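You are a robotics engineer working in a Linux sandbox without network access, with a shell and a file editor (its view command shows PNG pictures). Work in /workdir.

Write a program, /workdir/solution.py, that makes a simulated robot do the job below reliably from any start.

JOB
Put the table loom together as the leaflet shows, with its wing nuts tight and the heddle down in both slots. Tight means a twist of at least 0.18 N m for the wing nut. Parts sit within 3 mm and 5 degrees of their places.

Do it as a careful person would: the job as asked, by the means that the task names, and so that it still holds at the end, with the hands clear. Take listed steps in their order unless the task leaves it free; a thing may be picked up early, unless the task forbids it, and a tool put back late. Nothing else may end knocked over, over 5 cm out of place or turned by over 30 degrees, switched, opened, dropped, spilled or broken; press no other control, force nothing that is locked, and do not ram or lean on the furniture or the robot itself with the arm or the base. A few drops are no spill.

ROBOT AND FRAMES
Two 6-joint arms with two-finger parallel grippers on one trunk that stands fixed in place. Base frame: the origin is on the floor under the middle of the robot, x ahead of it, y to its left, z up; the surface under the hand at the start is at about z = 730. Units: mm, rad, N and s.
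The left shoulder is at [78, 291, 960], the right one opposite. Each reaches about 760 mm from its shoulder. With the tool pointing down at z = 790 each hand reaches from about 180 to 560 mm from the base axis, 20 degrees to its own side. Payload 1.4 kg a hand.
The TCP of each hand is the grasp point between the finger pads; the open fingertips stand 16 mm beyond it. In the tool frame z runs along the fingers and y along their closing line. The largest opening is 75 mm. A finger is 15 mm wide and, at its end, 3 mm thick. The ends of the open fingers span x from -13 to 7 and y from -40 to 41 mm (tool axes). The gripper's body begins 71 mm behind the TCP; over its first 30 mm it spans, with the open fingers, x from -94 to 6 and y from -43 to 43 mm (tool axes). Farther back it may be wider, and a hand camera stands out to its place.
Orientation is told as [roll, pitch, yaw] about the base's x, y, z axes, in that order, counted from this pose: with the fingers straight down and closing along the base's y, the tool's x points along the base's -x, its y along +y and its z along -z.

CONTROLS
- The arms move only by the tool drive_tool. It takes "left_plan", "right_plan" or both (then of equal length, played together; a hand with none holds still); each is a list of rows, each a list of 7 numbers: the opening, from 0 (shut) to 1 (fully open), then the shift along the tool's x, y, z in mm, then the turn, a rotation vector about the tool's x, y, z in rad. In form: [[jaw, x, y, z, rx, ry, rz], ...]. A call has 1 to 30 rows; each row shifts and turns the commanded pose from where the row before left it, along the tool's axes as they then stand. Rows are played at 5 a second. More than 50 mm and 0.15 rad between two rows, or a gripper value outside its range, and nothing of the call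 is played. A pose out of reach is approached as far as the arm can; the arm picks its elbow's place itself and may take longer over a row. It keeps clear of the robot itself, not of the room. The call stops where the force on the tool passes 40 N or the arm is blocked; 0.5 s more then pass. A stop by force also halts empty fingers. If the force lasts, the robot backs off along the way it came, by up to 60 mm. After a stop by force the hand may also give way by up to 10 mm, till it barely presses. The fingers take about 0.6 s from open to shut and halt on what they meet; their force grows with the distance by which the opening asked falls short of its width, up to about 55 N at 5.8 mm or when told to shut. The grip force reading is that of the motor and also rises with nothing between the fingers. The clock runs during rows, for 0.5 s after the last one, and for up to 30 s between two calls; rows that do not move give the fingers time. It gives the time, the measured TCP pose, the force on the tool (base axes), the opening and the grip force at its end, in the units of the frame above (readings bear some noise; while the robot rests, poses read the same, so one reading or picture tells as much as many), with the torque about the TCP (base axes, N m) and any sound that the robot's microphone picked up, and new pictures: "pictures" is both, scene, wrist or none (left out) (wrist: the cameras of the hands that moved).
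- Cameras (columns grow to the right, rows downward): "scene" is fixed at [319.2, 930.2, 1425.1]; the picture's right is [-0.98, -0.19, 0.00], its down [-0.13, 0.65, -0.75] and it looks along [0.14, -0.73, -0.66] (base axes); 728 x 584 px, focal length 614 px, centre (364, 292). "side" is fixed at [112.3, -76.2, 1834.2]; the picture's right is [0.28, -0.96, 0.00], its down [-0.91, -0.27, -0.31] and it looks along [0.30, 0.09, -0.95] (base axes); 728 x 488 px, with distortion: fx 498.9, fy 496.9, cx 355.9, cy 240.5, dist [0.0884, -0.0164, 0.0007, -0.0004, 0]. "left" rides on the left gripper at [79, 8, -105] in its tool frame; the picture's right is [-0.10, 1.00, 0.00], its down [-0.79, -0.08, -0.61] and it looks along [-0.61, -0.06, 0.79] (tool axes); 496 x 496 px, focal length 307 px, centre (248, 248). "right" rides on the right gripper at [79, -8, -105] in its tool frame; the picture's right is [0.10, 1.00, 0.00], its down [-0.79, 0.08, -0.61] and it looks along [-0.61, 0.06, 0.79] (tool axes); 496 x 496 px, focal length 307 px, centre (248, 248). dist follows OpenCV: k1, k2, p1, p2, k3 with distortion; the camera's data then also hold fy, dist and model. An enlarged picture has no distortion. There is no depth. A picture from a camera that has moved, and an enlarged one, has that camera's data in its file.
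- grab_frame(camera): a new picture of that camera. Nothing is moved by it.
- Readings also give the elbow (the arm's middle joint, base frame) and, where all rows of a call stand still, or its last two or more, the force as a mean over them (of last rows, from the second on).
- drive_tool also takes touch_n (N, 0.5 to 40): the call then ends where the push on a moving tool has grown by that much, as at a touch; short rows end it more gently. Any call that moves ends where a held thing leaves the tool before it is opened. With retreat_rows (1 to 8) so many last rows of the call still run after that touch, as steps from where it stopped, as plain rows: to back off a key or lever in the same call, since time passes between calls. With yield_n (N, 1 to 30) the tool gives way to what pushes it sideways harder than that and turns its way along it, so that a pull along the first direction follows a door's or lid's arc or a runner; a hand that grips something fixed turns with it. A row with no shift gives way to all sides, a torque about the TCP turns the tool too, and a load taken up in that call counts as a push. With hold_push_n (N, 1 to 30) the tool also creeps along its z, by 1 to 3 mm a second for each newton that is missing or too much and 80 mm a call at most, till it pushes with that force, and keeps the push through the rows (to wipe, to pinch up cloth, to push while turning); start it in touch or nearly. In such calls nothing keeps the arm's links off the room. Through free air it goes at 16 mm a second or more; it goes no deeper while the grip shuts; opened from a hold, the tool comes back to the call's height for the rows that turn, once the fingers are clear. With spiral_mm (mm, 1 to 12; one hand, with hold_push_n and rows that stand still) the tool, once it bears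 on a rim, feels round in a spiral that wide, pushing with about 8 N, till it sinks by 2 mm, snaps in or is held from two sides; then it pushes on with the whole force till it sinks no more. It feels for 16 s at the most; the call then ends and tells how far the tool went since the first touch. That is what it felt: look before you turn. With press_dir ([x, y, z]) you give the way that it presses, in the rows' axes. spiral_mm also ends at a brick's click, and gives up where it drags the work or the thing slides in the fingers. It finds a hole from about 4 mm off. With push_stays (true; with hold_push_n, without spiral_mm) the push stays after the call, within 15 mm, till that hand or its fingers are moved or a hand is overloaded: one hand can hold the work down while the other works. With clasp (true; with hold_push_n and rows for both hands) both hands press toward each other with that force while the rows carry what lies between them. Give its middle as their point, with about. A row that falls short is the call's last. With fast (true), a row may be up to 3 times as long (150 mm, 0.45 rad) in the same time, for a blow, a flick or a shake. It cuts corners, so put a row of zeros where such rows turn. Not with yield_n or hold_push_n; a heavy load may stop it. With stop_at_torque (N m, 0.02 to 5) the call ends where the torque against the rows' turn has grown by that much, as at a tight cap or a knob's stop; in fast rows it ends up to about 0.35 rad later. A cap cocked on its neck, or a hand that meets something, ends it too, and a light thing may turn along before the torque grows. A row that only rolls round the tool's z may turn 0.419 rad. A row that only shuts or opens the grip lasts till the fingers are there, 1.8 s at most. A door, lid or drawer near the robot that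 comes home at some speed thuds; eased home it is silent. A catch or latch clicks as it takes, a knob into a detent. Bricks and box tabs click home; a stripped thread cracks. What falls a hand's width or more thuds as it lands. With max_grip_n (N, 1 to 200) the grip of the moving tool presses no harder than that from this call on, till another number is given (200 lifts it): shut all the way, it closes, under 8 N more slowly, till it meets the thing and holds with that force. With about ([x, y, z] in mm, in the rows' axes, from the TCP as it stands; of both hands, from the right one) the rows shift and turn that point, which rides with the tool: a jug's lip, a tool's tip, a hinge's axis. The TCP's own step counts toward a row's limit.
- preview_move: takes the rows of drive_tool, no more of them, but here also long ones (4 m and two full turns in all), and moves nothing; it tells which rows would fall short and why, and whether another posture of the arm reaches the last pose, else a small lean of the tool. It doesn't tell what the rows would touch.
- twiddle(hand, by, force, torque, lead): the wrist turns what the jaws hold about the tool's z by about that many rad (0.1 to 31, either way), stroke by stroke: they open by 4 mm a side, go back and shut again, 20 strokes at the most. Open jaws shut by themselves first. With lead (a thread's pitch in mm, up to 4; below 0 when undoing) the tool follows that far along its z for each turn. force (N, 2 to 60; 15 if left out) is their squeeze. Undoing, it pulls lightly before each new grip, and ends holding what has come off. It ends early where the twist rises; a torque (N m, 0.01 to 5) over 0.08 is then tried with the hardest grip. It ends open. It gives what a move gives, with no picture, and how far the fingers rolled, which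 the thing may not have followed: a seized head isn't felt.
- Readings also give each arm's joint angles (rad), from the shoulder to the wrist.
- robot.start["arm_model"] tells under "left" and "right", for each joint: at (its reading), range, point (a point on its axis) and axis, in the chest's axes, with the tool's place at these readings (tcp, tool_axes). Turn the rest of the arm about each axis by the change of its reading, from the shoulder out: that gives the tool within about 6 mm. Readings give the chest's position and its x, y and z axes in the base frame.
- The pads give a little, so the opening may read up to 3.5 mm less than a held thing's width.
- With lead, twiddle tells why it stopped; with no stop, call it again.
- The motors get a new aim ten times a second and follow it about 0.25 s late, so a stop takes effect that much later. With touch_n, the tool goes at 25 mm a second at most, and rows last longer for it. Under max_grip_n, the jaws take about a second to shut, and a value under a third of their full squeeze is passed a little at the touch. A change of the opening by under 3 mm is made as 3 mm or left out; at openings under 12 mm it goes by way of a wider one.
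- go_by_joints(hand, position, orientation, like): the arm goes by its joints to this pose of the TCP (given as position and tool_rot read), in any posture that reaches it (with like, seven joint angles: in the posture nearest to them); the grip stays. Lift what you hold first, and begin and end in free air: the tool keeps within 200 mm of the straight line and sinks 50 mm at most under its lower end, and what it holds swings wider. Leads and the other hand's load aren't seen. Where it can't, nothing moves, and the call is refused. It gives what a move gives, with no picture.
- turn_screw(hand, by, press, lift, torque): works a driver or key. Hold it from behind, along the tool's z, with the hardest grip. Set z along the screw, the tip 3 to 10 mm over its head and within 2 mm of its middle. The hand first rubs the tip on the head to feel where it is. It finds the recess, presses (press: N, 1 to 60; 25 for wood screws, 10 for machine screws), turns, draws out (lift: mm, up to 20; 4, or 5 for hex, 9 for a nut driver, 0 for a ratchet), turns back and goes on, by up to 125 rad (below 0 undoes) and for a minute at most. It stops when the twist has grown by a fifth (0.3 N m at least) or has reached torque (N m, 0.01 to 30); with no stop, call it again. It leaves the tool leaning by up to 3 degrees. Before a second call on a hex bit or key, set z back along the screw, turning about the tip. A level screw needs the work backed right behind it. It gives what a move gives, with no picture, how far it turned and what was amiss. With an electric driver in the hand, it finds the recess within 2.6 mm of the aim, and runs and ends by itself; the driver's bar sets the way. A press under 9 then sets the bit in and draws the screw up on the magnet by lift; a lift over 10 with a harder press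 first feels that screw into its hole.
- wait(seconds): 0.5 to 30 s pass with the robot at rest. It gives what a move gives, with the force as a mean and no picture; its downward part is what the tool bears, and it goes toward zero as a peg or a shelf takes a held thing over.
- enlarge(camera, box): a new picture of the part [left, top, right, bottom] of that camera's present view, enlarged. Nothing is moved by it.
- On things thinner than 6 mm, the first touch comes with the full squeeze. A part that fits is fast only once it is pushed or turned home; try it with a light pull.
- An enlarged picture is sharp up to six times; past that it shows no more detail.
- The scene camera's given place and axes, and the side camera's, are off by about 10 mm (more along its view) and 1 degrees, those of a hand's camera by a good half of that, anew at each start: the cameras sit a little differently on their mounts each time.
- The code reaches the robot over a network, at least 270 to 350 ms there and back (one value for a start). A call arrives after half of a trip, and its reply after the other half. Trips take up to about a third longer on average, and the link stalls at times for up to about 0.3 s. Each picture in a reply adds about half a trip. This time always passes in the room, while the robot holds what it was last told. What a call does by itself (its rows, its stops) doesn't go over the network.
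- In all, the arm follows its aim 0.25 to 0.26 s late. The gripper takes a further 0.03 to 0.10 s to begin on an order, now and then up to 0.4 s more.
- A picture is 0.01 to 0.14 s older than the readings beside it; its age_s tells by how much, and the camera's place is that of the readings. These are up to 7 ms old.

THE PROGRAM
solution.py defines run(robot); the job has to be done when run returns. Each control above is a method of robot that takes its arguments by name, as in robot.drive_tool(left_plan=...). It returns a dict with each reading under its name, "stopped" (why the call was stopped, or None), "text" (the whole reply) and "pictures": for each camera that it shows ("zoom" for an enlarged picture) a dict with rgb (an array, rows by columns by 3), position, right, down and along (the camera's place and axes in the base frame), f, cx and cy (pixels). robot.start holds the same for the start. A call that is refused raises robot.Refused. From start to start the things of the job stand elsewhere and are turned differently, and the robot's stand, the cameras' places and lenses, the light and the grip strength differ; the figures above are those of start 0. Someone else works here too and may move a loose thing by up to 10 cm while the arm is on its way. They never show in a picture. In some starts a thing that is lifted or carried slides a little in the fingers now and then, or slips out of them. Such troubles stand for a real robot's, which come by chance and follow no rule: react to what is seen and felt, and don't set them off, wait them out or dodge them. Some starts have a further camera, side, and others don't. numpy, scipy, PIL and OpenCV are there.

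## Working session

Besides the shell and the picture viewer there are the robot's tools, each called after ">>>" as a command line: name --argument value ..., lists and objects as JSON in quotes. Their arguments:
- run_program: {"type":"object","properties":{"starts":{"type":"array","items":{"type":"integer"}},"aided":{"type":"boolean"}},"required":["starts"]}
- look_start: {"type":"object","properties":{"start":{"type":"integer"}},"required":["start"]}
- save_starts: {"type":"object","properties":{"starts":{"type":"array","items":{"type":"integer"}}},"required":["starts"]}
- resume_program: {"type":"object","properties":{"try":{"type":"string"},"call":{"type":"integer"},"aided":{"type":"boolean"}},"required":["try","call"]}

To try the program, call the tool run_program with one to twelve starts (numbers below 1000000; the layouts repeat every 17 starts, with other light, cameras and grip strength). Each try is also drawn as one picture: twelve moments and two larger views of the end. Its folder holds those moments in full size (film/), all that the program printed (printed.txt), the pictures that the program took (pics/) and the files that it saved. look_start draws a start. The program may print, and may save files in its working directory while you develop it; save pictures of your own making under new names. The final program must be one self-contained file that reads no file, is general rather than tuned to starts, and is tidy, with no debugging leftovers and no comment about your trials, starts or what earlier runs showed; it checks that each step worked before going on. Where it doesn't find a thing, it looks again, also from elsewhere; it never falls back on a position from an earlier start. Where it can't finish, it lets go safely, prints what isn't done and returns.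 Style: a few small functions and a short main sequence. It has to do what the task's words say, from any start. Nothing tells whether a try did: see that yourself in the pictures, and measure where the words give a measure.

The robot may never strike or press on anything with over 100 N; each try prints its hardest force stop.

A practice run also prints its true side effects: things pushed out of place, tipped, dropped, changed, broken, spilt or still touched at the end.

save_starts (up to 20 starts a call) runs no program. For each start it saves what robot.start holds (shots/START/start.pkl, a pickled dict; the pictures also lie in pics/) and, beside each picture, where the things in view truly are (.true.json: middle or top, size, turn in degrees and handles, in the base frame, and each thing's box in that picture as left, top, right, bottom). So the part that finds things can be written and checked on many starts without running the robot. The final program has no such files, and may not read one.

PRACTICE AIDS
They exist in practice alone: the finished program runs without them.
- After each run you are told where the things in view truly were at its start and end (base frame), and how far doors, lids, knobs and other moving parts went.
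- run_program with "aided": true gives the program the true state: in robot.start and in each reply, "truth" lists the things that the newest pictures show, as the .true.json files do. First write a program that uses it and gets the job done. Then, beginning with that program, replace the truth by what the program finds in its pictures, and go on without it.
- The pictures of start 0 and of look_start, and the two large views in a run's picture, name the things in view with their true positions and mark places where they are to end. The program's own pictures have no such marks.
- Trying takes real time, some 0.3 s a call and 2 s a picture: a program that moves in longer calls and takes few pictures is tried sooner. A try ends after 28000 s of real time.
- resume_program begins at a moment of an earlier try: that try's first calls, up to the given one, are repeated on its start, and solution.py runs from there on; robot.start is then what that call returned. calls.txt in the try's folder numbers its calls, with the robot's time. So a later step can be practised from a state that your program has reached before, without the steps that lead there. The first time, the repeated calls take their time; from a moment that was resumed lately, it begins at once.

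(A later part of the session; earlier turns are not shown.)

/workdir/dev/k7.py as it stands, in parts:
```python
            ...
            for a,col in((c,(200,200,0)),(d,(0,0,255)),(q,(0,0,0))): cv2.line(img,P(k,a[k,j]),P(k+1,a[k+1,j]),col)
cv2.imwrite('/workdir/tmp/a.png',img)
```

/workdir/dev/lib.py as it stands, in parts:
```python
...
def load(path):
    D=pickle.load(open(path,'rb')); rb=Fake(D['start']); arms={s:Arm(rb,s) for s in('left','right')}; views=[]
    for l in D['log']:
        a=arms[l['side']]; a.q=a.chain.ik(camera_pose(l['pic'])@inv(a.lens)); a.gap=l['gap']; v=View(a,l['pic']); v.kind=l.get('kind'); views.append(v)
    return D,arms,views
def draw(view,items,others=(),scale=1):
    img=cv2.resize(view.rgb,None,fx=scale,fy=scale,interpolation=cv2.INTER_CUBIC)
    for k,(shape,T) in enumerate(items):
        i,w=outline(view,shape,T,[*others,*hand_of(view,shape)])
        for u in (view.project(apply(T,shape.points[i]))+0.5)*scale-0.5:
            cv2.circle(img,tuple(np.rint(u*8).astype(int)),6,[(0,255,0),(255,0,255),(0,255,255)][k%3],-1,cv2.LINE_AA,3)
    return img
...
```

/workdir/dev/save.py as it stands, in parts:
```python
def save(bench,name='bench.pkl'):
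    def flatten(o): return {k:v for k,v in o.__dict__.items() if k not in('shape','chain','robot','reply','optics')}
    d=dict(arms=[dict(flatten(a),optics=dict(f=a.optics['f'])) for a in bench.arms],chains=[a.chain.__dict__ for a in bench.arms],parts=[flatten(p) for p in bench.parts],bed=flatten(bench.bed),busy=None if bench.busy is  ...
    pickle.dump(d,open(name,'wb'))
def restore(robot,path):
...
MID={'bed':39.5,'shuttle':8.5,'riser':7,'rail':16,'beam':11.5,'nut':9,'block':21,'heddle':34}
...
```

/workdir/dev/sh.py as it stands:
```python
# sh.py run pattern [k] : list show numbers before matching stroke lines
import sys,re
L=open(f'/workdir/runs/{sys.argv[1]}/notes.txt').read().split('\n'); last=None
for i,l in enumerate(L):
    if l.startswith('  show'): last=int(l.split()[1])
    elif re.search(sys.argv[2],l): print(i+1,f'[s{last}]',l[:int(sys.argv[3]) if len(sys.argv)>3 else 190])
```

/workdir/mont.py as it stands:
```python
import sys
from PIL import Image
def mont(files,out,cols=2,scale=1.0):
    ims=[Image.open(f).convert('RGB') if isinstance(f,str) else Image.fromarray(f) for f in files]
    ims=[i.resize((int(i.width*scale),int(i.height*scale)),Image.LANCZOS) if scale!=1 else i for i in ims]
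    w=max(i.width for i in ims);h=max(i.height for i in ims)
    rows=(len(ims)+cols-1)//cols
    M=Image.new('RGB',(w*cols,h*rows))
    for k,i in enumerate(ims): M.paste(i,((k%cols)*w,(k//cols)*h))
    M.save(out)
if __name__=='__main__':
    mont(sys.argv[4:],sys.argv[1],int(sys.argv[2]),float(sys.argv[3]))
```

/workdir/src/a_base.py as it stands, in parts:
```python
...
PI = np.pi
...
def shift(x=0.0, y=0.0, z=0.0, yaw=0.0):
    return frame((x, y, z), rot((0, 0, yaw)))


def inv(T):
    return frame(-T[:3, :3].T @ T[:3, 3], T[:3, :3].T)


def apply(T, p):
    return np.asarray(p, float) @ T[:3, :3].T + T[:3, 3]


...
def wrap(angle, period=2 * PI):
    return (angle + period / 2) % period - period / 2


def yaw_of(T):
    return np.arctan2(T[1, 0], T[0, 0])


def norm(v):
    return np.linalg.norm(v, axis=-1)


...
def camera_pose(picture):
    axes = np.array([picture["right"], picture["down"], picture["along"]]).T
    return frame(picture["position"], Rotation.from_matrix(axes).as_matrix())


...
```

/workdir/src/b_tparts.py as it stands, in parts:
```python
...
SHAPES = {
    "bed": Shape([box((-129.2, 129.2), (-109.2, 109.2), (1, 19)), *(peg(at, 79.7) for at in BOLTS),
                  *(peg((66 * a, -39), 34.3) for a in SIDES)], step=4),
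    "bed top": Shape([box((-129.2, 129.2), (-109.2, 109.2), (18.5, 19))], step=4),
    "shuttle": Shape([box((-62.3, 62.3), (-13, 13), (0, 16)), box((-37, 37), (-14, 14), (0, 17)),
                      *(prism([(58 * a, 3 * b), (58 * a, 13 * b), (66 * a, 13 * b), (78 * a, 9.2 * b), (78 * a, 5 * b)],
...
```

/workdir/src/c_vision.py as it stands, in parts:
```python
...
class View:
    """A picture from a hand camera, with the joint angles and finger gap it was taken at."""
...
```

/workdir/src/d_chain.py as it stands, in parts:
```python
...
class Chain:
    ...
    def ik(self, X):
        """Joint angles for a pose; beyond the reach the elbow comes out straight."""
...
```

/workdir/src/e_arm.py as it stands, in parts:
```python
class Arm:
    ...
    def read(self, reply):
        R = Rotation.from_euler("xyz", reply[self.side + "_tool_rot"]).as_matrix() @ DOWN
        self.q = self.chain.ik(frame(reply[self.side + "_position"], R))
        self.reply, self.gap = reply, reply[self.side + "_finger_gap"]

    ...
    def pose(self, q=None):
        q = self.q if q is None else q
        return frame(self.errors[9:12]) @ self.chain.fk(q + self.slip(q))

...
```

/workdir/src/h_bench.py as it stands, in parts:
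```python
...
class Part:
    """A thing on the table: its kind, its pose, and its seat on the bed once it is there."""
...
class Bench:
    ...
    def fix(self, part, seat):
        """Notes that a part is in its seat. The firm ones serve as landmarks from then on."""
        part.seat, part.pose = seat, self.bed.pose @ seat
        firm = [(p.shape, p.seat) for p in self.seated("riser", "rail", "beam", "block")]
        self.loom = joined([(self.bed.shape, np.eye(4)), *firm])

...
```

```bash
cd /workdir; cat dev/h9.py; cat > dev/bm.py <<'EOF'
exec(open('/workdir/dev/lib.py').read()); exec(open('/workdir/dev/save.py').read())
import json
from PIL import Image
def note(*a): pass
def picture(path):
    d=json.load(open(path[:-4]+'.json')); d['rgb']=np.array(Image.open(path).convert('RGB')); return d
def view_of(arm,path,gap=75):
    p=picture(path); arm.q=arm.chain.ik(camera_pose(p)@inv(arm.lens)); arm.gap=gap; return View(arm,p)
def hand_pics(run):
    return [f for f in sorted(glob.glob(f'/workdir/runs/{run}/pics/*.png'),key=lambda f:int(os.path.basename(f).split('_')[0])) if os.path.basename(f).split('_')[1][:-4] in('left','right','zoom') and not os.path.basename(f).startswith('000')]
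def records(run):
    out=[]
    with open(f'/workdir/runs/{run}/measures.pkl','rb') as f:
        while True:
            try: out.append(pickle.load(f))
            except EOFError: return out
def first_bench(run):
    return restore(None,min(glob.glob(f'/workdir/runs/{run}/bench*.pkl'),key=lambda f:int(os.path.basename(f)[5:-4])))
_B={}
def setup(run,r):
    if run not in _B: _B[run]=first_bench(run),hand_pics(run)
    b,pics=_B[run]; arm=b.arms[r['side']=='right']; b.parts=[]; b.bed.pose=r['before'][1].copy()
    key=(run,len(r['seated']))
    for k,s in r['seated']:
        p=Part(k,b.bed.pose@s); p.seat=s; b.parts.append(p)
    if _B.get('key')!=key:
        b.loom=b.bed.shape
        for p in b.parts[:1]: b.fix(p,p.seat)
        _B['key']=key
    return b,arm,[view_of(arm,pics[n-1],gap) for n,gap in r['views']]
def terr(r,T,bed):
    k=r['kind']; c=apply(T,(0,0,MID[k]))
    tb=[t for t in r['truth'] if t['name']=='loom bed']; tp=sorted([t for t in r['truth'] if t['name'].endswith(k) and norm(np.array(t['centre'])-c)<30],key=lambda t:norm(np.array(t['centre'])-c))
    if not tb or not tp: return None
    B=shift(*tb[0]['centre'][:2],730,yaw_of(bed)+wrap(np.radians(tb[0]['yaw'])-yaw_of(bed),PI))
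    return apply(inv(bed),c)-apply(inv(B),tp[0]['centre'])
EOF
cat > dev/b1.py <<'EOF'
exec(open('/workdir/dev/bm.py').read())
for s in (1,3,7,8,11,12,14,16):
    run=f'034_start{s}'; R=records(run); print(run,len(R),len(hand_pics(run)),R[-1]['views'])
    last=None
    for j,r in enumerate(R):
        key=(r['kind'],r['target'][:2,3].round().tolist())
        if key!=last:
            b,arm,views=setup(run,r); T=views[0].tool@r['held']
            print('  ',j,key,r['side'],terr(r,T,r['bed']),'prior',terr(r,T,r['before'][1]))
        last=key
EOF
python dev/b1.py
```

```text
exec(open('/workdir/dev/lib.py').read())
KN={'loom bed':'bed','rigid heddle':'heddle','warp beam':'beam','side rail':'rail','wing nut':'nut','frame riser':'riser','heddle block':'block','wound shuttle':'shuttle'}
def true_parts(st):
    out=[]
    for t in things(st):
        k=KN[t['name']]; out.append((k,shift(*t['centre'][:2],738 if k=='heddle' else 730,np.radians(t['yaw']+(90 if k in('rail','block') else 0)))))
    return out
def loaded(f,C):
    D,arms,views=load(f); c=C[f]
    for s,a in arms.items(): a.errors=c['errors'][s]; a.white=c['white'][s]
    for v in views: v.update()
    P=true_parts(D['start']); G=c['bed']@inv([T for k,T in P if k=='bed'][0])
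    return D,arms,views,[(k,G@T) for k,T in P]
034_start1 43 220 [(212, 12.6), (213, 12.6)]
   0 ('shuttle', [336.0, 33.0]) right [ 0.56  0.01 -0.61] prior [-1.55  1.84 -1.52]
   2 ('riser', [425.0, -39.0]) right [-1.18 -0.41  0.05] prior [-1.56  0.2  -1.09]
   4 ('riser', [221.0, 18.0]) right [-2.17 -0.06  1.1 ] prior [-0.14  0.32  1.22]
   6 ('riser', [267.0, 183.0]) left [0.79 1.25 0.89] prior [3.66 0.53 0.7 ]
   9 ('riser', [470.0, 124.0]) left [ 1.49 -1.86  0.41] prior [ 1.5  -1.34  0.55]
   13 ('rail', [446.0, 40.0]) left [ 0.77 -2.62 -0.99] prior [ 1.39 -1.14 -0.2 ]
   16 ('rail', [246.0, 97.0]) left [-0.14  0.1   1.93] prior [-0.62 -1.08  2.04]
   18 ('beam', [368.0, 149.0]) left [ 0.37 -1.07 -1.1 ] prior [-0.15  1.16 -1.45]
   20 ('beam', [322.0, -13.0]) left [ 0.32 -0.41 -0.84] prior [-0.19 -1.28  0.52]
   28 ('nut', [222.0, 19.0]) right [-0.84  0.79  0.71] prior [-1.15 -0.51  1.01]
   31 ('nut', [221.0, -15.0]) right [ 0.77 -0.28  0.45] prior [0.54 0.24 0.73]
   35 ('nut', [221.0, -16.0]) right None prior None
   40 ('nut', [427.0, -47.0]) right [ 0.66  0.48 -0.45] prior [ 1.64  1.19 -1.38]
034_start3 21 130 [(69, 22.6), (70, 22.6)]
   0 ('shuttle', [356.0, 106.0]) right [-1.68  0.55 -1.41] prior [-4.53 -3.65 -1.2 ]
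   2 ('riser', [292.0, 13.0]) right [5.87 1.47 0.34] prior [3.12 1.81 0.54]
034_start7 18 137 [(88, 23.1)]
   0 ('shuttle', [352.0, 70.0]) right [-0.74  0.23 -1.01] prior [-1.32 -1.87 -0.54]
   2 ('riser', [302.0, -34.0]) right [-0.9   0.05  0.81] prior [-1.08 -0.55  0.54]
   4 ('riser', [476.0, -35.0]) right [ 0.62  0.09 -0.8 ] prior [ 2.9  -4.31 -0.4 ]
   7 ('riser', [479.0, 171.0]) left [ 0.82 -0.18  0.54] prior [-0.61  0.33  0.61]
   10 ('riser', [310.0, 177.0]) right [1.17 0.49 0.73] prior [ 0.54 -2.06  2.  ]
   12 ('rail', [391.0, 176.0]) left [1.24 1.17 0.44] prior [ 3.49  2.36 -0.19]
   14 ('rail', [385.0, -35.0]) left [ 0.89 -0.44  1.49] prior [1.73 1.58 1.45]
034_start8 111 386 [(381, 13.5), (382, 13.5)]
   0 ('shuttle', [298.0, 65.0]) right [-0.35  0.24 -0.88] prior [-2.04 -1.59  0.21]
   2 ('riser', [266.0, -45.0]) right [-0.42 -0.05  0.54] prior [-0.24 -0.22  0.26]
   6 ('riser', [435.0, -17.0]) right [-0.48 -0.11 -0.38] prior [ 4.31 -2.8  -1.13]
   9 ('riser', [235.0, 164.0]) right [-0.95 -0.09  3.19] prior [-1.26  1.04  2.99]
   12 ('riser', [405.0, 190.0]) right [ 1.01 -0.39  0.93] prior [ 1.75 -0.53  1.13]
   14 ('rail', [322.0, 181.0]) left [1.6  0.58 1.31] prior [ 9.26 -1.69  1.13]
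   16 ('rail', [348.0, -35.0]) left [1.4  0.91 3.43] prior [ 1.32 -0.5   4.51]
   20 ('beam', [417.0, 75.0]) left [ 0.41 -0.78 -2.72] prior [-3.04  3.9  -1.35]
   23 ('beam', [253.0, 59.0]) left [-5.36 -1.53  1.33] prior [-2.39 -1.67  1.63]
   42 ('beam', [252.0, 60.0]) left [ 0.99 -0.7  -0.26] prior [ 1.66 -0.12  1.65]
   45 ('nut', [267.0, -46.0]) right None prior None
   48 ('nut', [433.0, -22.0]) right [-0.8  -0.41 -1.45] prior [ 3.59  2.14 -1.12]
   51 ('nut', [236.0, 163.0]) right [ 0.22 -1.02  1.75] prior [-3.97  3.4   2.42]
   54 ('nut', [240.0, 162.0]) right [ 2.06 -2.92  2.86] prior [-3.71 -2.62  3.48]
   73 ('nut', [239.0, 163.0]) right [ 0.48  0.64 -0.28] prior [-1.84 -1.49  1.94]
   92 ('nut', [239.0, 164.0]) right [ 0.97  0.6  -0.51] prior [-0.49 -1.72  1.71]
034_start11 65 229 [(185, 25.2)]
   0 ('shuttle', [496.0, -21.0]) right [ 2.22 -0.39 -1.56] prior [ 4.69  2.22 -1.94]
   3 ('riser', [364.0, -114.0]) right [-0.76 -1.23 -0.93] prior [-3.31 -2.06 -1.2 ]
   5 ('riser', [534.0, -127.0]) right [ 1.82 -0.65 -1.63] prior [ 1.66 -1.23 -2.3 ]
   8 ('riser', [379.0, 95.0]) right [-2.24  1.86  1.39] prior [-0.95  2.56  2.67]
   11 ('riser', [549.0, 87.0]) left [-5.3  -0.15 -0.99] prior [-5.38  0.56 -0.99]
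   19 ('rail', [460.0, 84.0]) left [ 0.2   1.39 -0.76] prior [ 1.48 -2.9  -0.22]
   22 ('rail', [450.0, -123.0]) left [2.16 3.64 1.36] prior [-2.89  1.78  1.8 ]
   25 ('beam', [375.0, -19.0]) left [-1.71 -0.04 -1.62] prior [ 2.64  5.39 -0.77]
   27 ('beam', [540.0, -28.0]) right [ 8.41 -0.76 -1.67] prior [12.3  -1.98 -1.96]
   46 ('beam', [542.0, -24.0]) right None prior None
034_start12 130 399 [(379, 12.5), (380, 12.5)]
   0 ('shuttle', [428.0, 131.0]) left [ 0.05  0.19 -0.29] prior [1.93 0.18 0.44]
   2 ('riser', [368.0, 31.0]) right [-0.14 -0.6   1.66] prior [-2.53 -3.24  1.5 ]
   4 ('riser', [533.0, 17.0]) right [ 7.97  0.44 -1.25] prior [ 5.16  0.68 -1.18]
   15 ('riser', [561.0, 220.0]) left [ 0.94 -0.11  0.69] prior [1.65 4.31 0.99]
   18 ('riser', [397.0, 241.0]) left [-0.94 -1.16  0.58] prior [-1.59 -0.22  0.45]
   21 ('rail', [482.0, 229.0]) left [0.74 0.96 1.03] prior [ 0.35 -0.67  1.05]
   23 ('rail', [452.0, 21.0]) left [ 2.2  -4.75  2.61] prior [ 1.75 -1.24  2.75]
   42 ('rail', [451.0, 22.0]) left [ 2.4  -3.47  1.7 ] prior [ 2.52 -1.26  1.71]
   80 ('rail', [451.0, 21.0]) left [ 2.32 -3.41  1.77] prior [ 1.42 -1.25  1.79]
   99 ('rail', [452.0, 21.0]) left [ 2.8  -3.41  2.88] prior [ 1.55 -1.3   2.87]
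   102 ('beam', [385.0, 134.0]) left [-0.1   0.09 -0.42] prior [-2.17 -2.24  0.61]
   105 ('beam', [552.0, 112.0]) left [1.18 0.75 0.53] prior [ 3.07 -1.34  1.55]
   109 ('nut', [366.0, 32.0]) right None prior None
   112 ('nut', [397.0, 240.0]) left [ 1.38 -0.13 -1.07] prior [-1.47  0.24 -1.9 ]
   116 ('nut', [566.0, 219.0]) left [ 1.58  2.54 -1.14] prior [ 0.99  2.96 -1.68]
   120 ('nut', [565.0, 219.0]) left [ 0.19  0.28 -0.39] prior [-0.46  2.76 -0.98]
034_start14 62 268 [(242, 22.1), (243, 22.1)]
   0 ('shuttle', [421.0, 28.0]) right [-0.53  0.   -0.73] prior [-2.53 -0.42 -0.57]
   2 ('riser', [375.0, -73.0]) right [3.7  0.35 1.73] prior [2.95 1.17 1.61]
   9 ('riser', [546.0, -75.0]) right [-3.42  0.98  3.52] prior [-3.63  8.1   3.76]
   28 ('riser', [545.0, -77.0]) right [-1.24  1.73  0.64] prior [-3.81  5.95  0.85]
   36 ('riser', [526.0, -91.0]) right [0.24 1.05 0.82] prior [-2.53  4.32  1.24]
   41 ('riser', [376.0, 133.0]) right [1.11 0.37 1.18] prior [-0.91 -2.1   2.11]
   60 ('riser', [376.0, 132.0]) right [ 0.43  0.14 -0.09] prior [-1.81 -2.02  0.07]
034_start16 60 288 [(274, 7.0)]
   0 ('shuttle', [345.0, 27.0]) right [0.96 0.05 0.06] prior [-1.02  1.2  -0.22]
   2 ('riser', [239.0, -20.0]) right [ 1.27 -1.65  0.86] prior [ 1.86 -1.91  1.22]
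   4 ('riser', [453.0, -13.0]) right [ 1.28  0.73 -1.  ] prior [-2.2  -3.01 -1.71]
   6 ('riser', [446.0, 152.0]) left [-0.32 -0.09  0.15] prior [ 1.08  1.64 -0.17]
   8 ('riser', [237.0, 147.0]) right [-1.66  7.25  4.13] prior [-2.47  3.87  4.11]
   11 ('rail', [447.0, 72.0]) left [-0.56 -0.96  0.27] prior [ 2.64 -5.38  1.2 ]
   14 ('rail', [240.0, 63.0]) right [-1.   -0.43  2.76] prior [-1.53 -0.15  3.92]
   16 ('beam', [340.0, 151.0]) left [-0.17 -0.86 -0.94] prior [ 1.35 -1.71 -1.57]
   18 ('beam', [345.0, -19.0]) left [ 1.13 -0.27  0.48] prior [-0.07 -1.03  0.97]
   22 ('nut', [240.0, -24.0]) right None prior None
   25 ('nut', [448.0, -14.0]) right [ 0.25  0.11 -1.24] prior [ 1.5  -1.21 -2.48]
   28 ('nut', [236.0, 150.0]) right [ 0.86 -2.06 -0.55] prior [1.19 1.47 2.65]
   31 ('nut', [444.0, 160.0]) right [ 0.28  0.88 -0.32] prior [ 0.73  4.   -0.97]
   36 ('block', [238.0, 72.0]) right [ 0.22 -2.78  0.02] prior [-2.83  1.97  2.2 ]
   38 ('block', [446.0, 77.0]) left [-0.34 -0.74 -1.82] prior [-0.01 -3.54 -0.87]
   41 ('heddle', [342.0, 75.0]) left [-2.26  0.4   3.19] prior [-3.28 -1.44  3.22]
```

```bash
cd /workdir; cat > dev/b2.py <<'EOF'
exec(open('/workdir/dev/bm.py').read())
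ims=[]
for a in sys.argv[1:]:
    s,j=a.split(':'); run=f'034_start{s}' if '_' not in s else s; r=records(run)[int(j)]
    b,arm,views=setup(run,r); T=views[0].tool@r['held']; S=SHAPES[r['kind']]
    for v in views[:1]:
        im=draw(v,[(S,T),(b.loom,r['bed'])],[],1.5); cv2.putText(im,a,(5,20),0,0.7,(255,255,0),2); ims.append(im)
while len(ims)%2: ims.append(ims[0]*0)
Image.fromarray(np.vstack([np.hstack(ims[i:i+2]) for i in range(0,len(ims),2)])).save('tmp/a.png')
EOF
python dev/b2.py 3:3 8:24 11:28 12:24
```

```text
(no output)
```

View /workdir/tmp/a.png

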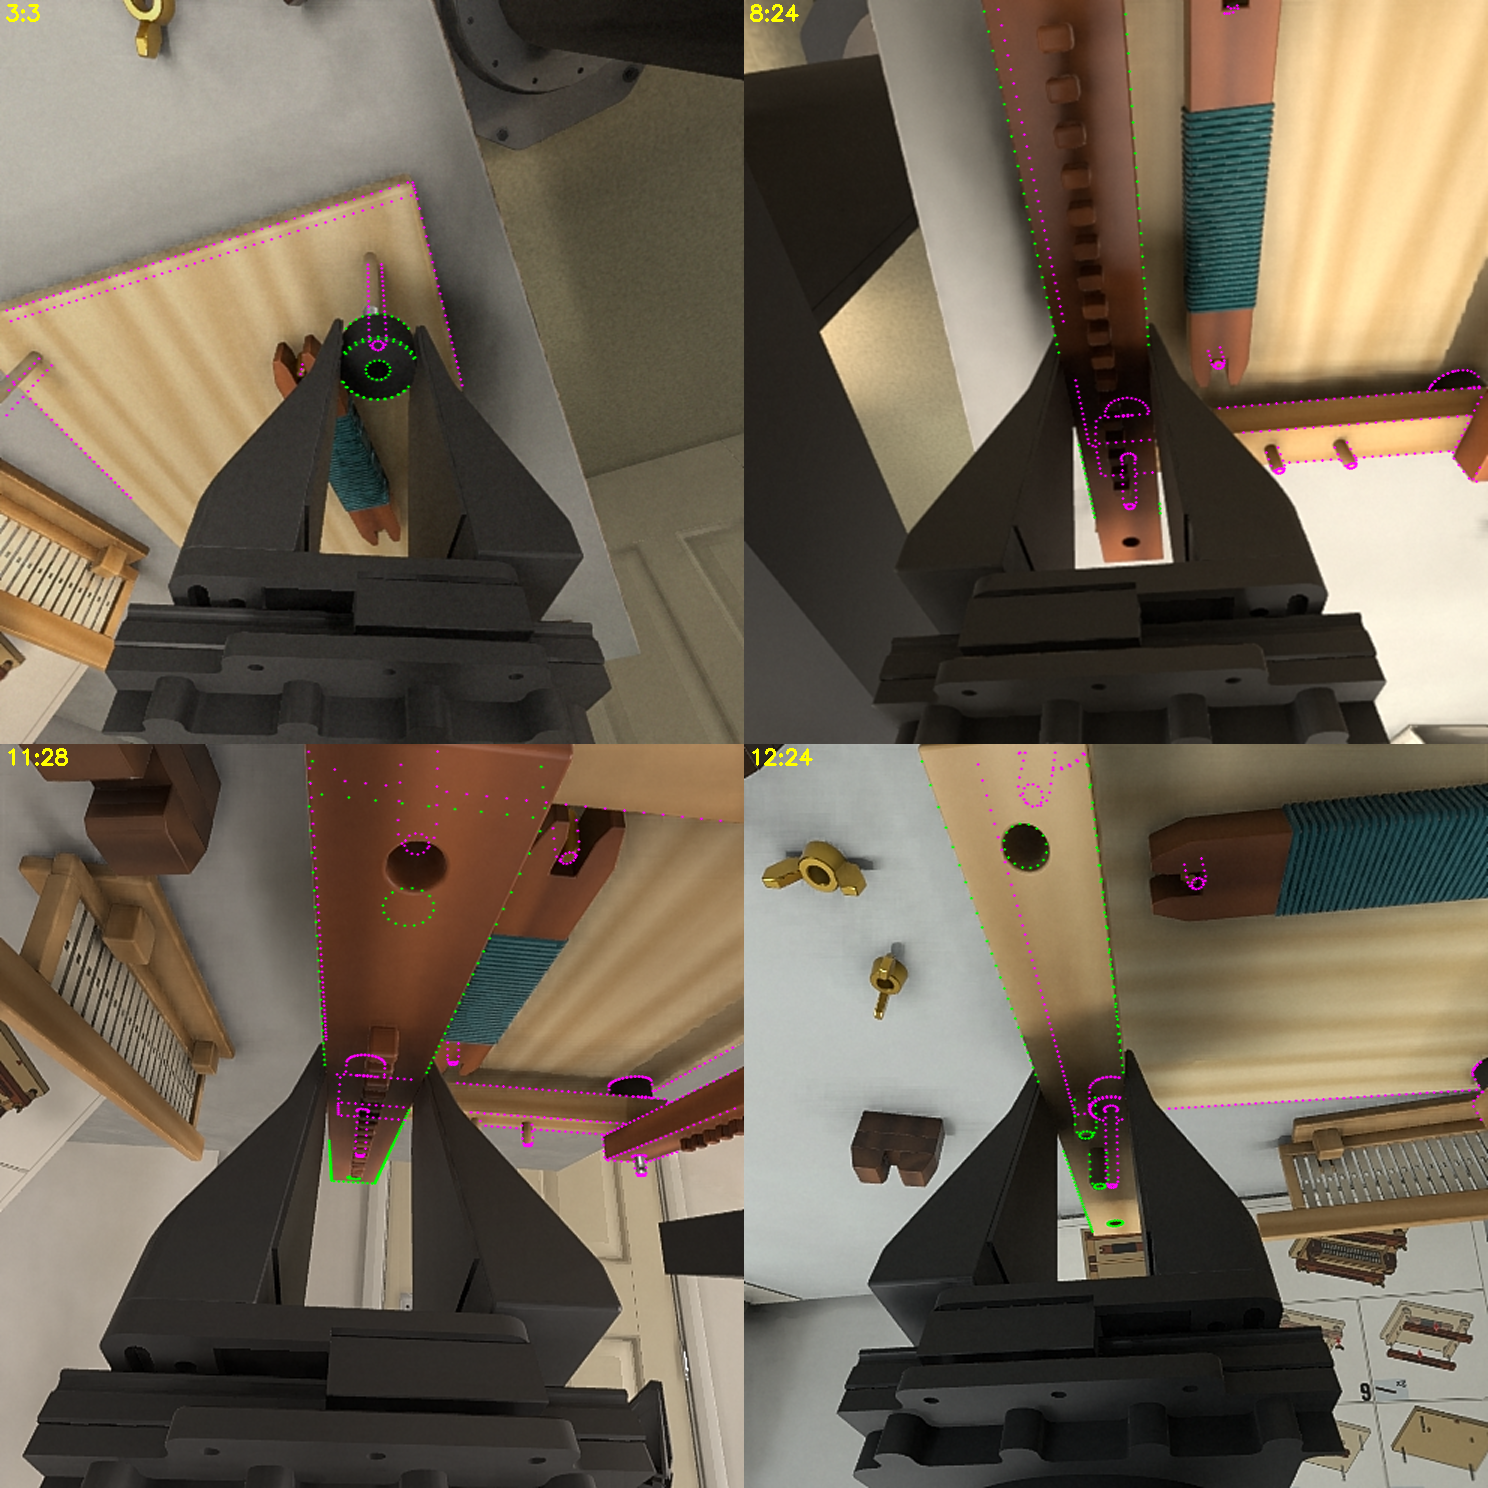

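```bash
cd /workdir; python dev/sh.py 034_start1 "PLAN|TROUBLE|stroke nut|TIGHTEN|^nut |HALT|gripped|lifted| turn|step|at grasp|inspect nut" 165 | sed -n '/PLAN nut/,$p' | head -110
```

```text
261 [s57] PLAN nut right [ 386. -412.] [222.  19. 804.] 0.0 -1.46 call 273 t 9070.38
262 [s57] inspect nut [ 1.91  1.61 -0.03] 2.53 0.61 0.36
264 [s58] inspect nut [ 0.05  0.98 -0.02] -0.61 0.53 0.39
266 [s59] at grasp [-1.18  1.94 -0.26] [-1.19  0.93 -0.18] F [-0.4, -0.6, 1.9]
267 [s59] gripped 12.6 14.66
268 [s59] lifted 12.6
275 [s61] stroke nut 0 [ 2.9   2.43 -1.45  0.85 -0.73 -0.46] [-1.45 -1.45] F [0.5, 1.7, 8.8] err [-0.1  0.8 -1.5  2. ]
279 [s62] stroke nut 1 [ 0.7  -0.01 -5.87  1.33 -0.85  0.43] [-5.87 -5.87] F [0.1, 1.5, 4.5] err [-0.1  1.1 -0.9  0. ]
280 [s62] TIGHTEN right 0.1 0.28 0.13 call 297
283 [s63] nut 0.72 5.61 7.5
286 [s64] nut 0.64 5.55 7.16
287 [s64]  turn 29.98 [-0.14 -0.27  2.25] T 0.06 18.5 t 9140.71 call 303
290 [s65] nut 0.65 5.02 5.72
291 [s65]  turn 28.54 [-0.67 -0.24  2.14] T 0.02 18.9 t 9162.4 call 306
294 [s66] nut 0.62 4.55 6.36
295 [s66]  turn 29.18 [-1.6  -0.61  1.4 ] T 0.07 18.9 t 9181.53 call 309
298 [s67] nut 0.64 3.98 8.2
299 [s67]  turn 31.02 [-2.39 -0.8   0.21] T 0.1 19.2 t 9199.99 call 312
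302 [s68] nut 0.65 3.58 11.72
303 [s68]  turn 34.54 [-4.47 -0.11 -0.03] T 0.02 19.2 t 9218.89 call 315
306 [s69] nut 0.69 3.01 13.97
307 [s69]  turn 36.79 [-1.97 -0.99 -0.09] T 0.07 19.2 t 9235.15 call 318
310 [s70] nut 0.67 2.42 9.89
311 [s70]  turn 32.71 [-2.09 -1.2  -0.  ] T 0.1 18.5 t 9249.35 call 321
314 [s71] nut 0.65 1.88 9.63
315 [s71]  turn 32.45 [-3.31 -0.97 -0.56] T 0.07 18.9 t 9264.97 call 324
318 [s72] nut 0.64 1.43 11.77
319 [s72]  turn 34.59 [-3.6  -0.94 -0.16] T 0.08 18.9 t 9279.69 call 327
322 [s73] nut 0.62 1.09 12.15
323 [s73]  turn 34.97 [-2.31 -1.28  0.84] T 0.13 19.2 t 9295.18 call 330
326 [s74] nut 0.61 0.62 12.4
327 [s74]  turn 35.22 [-3.55 -0.93 -0.54] T 0.05 19.2 t 9312.16 call 333
330 [s75] nut 0.57 0.2 12.78
331 [s75] HALT stopped in row 3 (right hand): the held thing left the tool; the commanded pose is now the measured one []
332 [s75]  turn 35.6 [-6.1  -3.4  -7.29] T 0.06 0.0 t 9393.2 call 352
335 [s76] nut 0.53 0.61 149.2
336 [s76]  turn -7.99 [-4.13 -2.59  5.44] T 0.28 21.3 t 9423.32 call 355
339 [s77] nut 0.54 0.24 -162.21
340 [s77]   step 162.32 0.22 11.5 [ 1.75 -2.14 -4.79]
341 [s77]   step 173.78 0.34 11.5 [ 2.39 -3.05 -5.17]
342 [s77]   step 185.24 0.21 2.8 [ 7.07 -5.26 -6.74]
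343 [s77]  turn 40.62 [ 7.07 -5.26 -6.74] T 0.21 2.8 t 9451.33 call 364
346 [s78] nut 0.45 0.28 -24.27
347 [s78]   step 22.92 0.27 11.9 [-0.78 -3.54 -4.6 ]
348 [s78]   step 34.38 0.49 11.9 [-1.04 -3.53 -5.16]
350 [s78] HALT stopped in row 3 (right hand): the force on the tool passed its limit at 40 N (the readings are from after the stop); the commanded pose is now the measured one
363 [s78]  turn -1.45 [-7.27 -5.8  -6.06] T 0.06 0.0 t 9498.68 call 383
367 [s79] nut 0.5 0.01 140.13
370 [s79]   step 11.46 0.24 12.2 [-1.34 -1.52 -3.83]
374 [s79] HALT stopped in row 3 (right hand): the held thing left the tool; the commanded pose is now the measured one []
387 [s79]  turn -17.06 [-6.59 -6.84  1.68] T 0.05 0.0 t 9541.1 call 402
391 [s80] nut 0.26 -0.62 -56.97
393 [s80]   step 0.0 0.2 12.2 [ 1.28  0.8  -4.23]
395 [s80]   step 11.46 0.33 12.6 [ 2.8  -1.14 -4.31]
397 [s80]   step 22.92 0.35 3.8 [ 6.59 -6.21 -6.49]
399 [s80]   step 34.38 0.47 5.2 [ 6.4  -6.87 -6.53]
401 [s80]   step 45.84 0.43 7.0 [ 6.33 -7.75 -6.59]
403 [s80] HALT stopped in row 3 (right hand): the held thing left the tool; the commanded pose is now the measured one []
415 [s80]  turn -34.15 [-3.58 -4.86  1.24] T 0.0 0.0 t 9586.16 call 421
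419 [s81] nut 0.24 -0.71 -7.6
422 [s81]   step 11.46 0.24 12.6 [ 1.87  2.92 -3.44]
426 [s81] HALT stopped in row 3 (right hand): the held thing left the tool; the commanded pose is now the measured one []
439 [s81]  turn 15.22 [-0.8  -1.91  1.09] T 0.01 0.0 t 9632.19 call 440
443 [s82] nut 0.29 -0.46 -4.03
446 [s82]   step 11.46 0.25 12.6 [ 2.54  1.89 -3.94]
450 [s82] HALT stopped in row 3 (right hand): the held thing left the tool; the commanded pose is now the measured one []
463 [s82]  turn 18.79 [-1.44 -2.68  0.51] T 0.02 0.0 t 9676.23 call 459
467 [s83] nut 0.18 -0.97 -3.73
468 [s83] TROUBLE the nut is not on its bolt call 461 bed[330, 53, 770] -8/0; riser[214, -16, 757] -51/0; riser[445, 122, 757] 132/0; riser[238, 152, 757] 142/0; riser[421, -4
497 [s83] PLAN nut right [ 508. -313.] [221. -15. 804.] 0.0 -1.46 call 493 t 9725.46
499 [s83] inspect nut [ 2.8   3.06 -0.03] -1.5 0.57 0.36
502 [s84] inspect nut [ 0.37  3.11 -0.03] 0.23 0.48 0.4
504 [s85] at grasp [-0.32  2.07  0.12] [-0.64 -1.05  0.23] F [0.2, -0.2, 1.1]
506 [s85] gripped 12.9 14.66
509 [s85] lifted 12.9
519 [s87] stroke nut 0 [-1.11  0.63  3.98  0.28  1.18  0.58] [3.98 3.98] F [2.0, 1.2, 9.9] err [ 0.2 -0.2  1.   2. ]
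524 [s88] stroke nut 1 [-0.51 -0.08  3.13  0.05 -0.04 -0.2 ] [3.13 3.13] F [1.3, 1.4, 11.8] err [0.7 0.3 0.1 2. ]
529 [s89] stroke nut 2 [-2.65 -2.78 -1.41 -1.25 -1.58  1.19] [-1.41 -1.41] F [0.7, -0.7, 9.0] err [ 2.   0.5 -1.4  2. ]
533 [s89] TIGHTEN right 0.1 0.28 0.1 call 518
538 [s90] nut 0.21 5.48 148.1
542 [s91] nut 0.2 4.03 169.18
543 [s91] TROUBLE the nut is not on its bolt call 523 bed[330, 53, 770] -8/0; riser[214, -16, 757] -51/0; riser[445, 122, 757] 132/0; riser[238, 152, 757] 142/0; riser[421, -4
560 [s91] HALT None ["right hand out of reach, approached as far as the arm can: row 9 (row 9: the arm would meet the robot's body; short by 5.0 mm and 0.017 rad)"]
561 [s91] TROUBLE the arm was stopped on its way call 545 bed[330, 53, 770] -8/0; riser[214, -16, 757] -51/0; riser[445, 122, 757] 132/0; riser[238, 152, 757] 142/0; riser[421
566 [s91] HALT stopped in row 4 (right hand): the force on the tool passed its limit at 40 N (the readings are from after the stop); the commanded pose is now the measured one
570 [s91] HALT stopped in row 22 (right hand): the force on the tool passed its limit at 40 N (the readings are from after the stop); the commanded pose is now the measured on
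571 [s91] TROUBLE the arm was stopped on its way call 552 bed[330, 53, 770] -8/0; riser[214, -16, 757] -51/0; riser[445, 122, 757] 132/0; riser[238, 152, 757] 142/0; riser[421
606 [s91] PLAN nut right [ 472. -173.] [221. -16. 804.] 0.0 -1.46 call 591 t 9913.61
608 [s91] inspect nut [ 0.27  1.94 -0.03] -4.07 0.62 0.4
611 [s92] inspect nut [-0.65  1.2  -0.02] 0.15 0.49 0.4
613 [s93] at grasp [-0.35  1.04 -0.65] [ 0.34 -0.14 -0.55] F [0.1, -0.1, 0.8]
615 [s93] gripped 12.9 14.66
618 [s93] lifted 12.9
627 [s95] stroke nut 0 [-0.93  1.43  2.29  0.83 -0.86 -0.79] [2.29 2.29] F [0.2, 1.7, 12.3] err [-0.2  0.4 13.3  0. ]
632 [s96] stroke nut 1 [-1.45 -0.82  2.69 -0.19 -1.62  0.58] [2.69 2.69] F [-0.6, 1.1, 9.6] err [-0.  -1.8 13.7  0. ]
637 [s97] stroke nut 2 [-0.03 -1.06  2.48 -0.15 -0.22  0.06] [2.48 2.48] F [2.1, 2.7, 12.3] err [ 1.6 -1.4 13.5  0. ]
642 [s98] stroke nut 3 [-3.2  -2.98 -0.75  0.43 -0.15  0.54] [-0.75 -0.75] F [1.0, -1.0, 7.5] err [-0.6 -4.4 10.3  0. ]
646 [s98] TIGHTEN right 0.1 0.28 0.1 call 618
651 [s99] nut 0.26 4.66 146.94
655 [s100] nut 0.32 2.02 144.96
657 [s100] HALT stopped in row 9 (right hand): the torque grew by the amount asked; the commanded pose is now the measured one []
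658 [s100]  turn -10.17 [0. 0. 0.] T 0.11 19.6 t 11.18 call 624
662 [s101] nut 0.3 0.8 138.64
664 [s101] HALT stopped in row 13 (right hand): the held thing left the tool; the commanded pose is now the measured one []
665 [s101]  turn -16.49 [0. 0. 0.] T -0.03 18.5 t 24.83 call 627
669 [s102] nut 0.49 0.38 136.56
675 [s102] HALT stopped in row 3 (right hand): the held thing left the tool; the commanded pose is now the measured one []
688 [s102]  turn -18.57 [-9.5  -4.59  1.55] T 0.0 0.0 t 78.97 call 646
692 [s103] nut 0.55 0.13 139.73
698 [s103] HALT stopped in row 3 (right hand): the held thing left the tool; the commanded pose is now the measured one []
```

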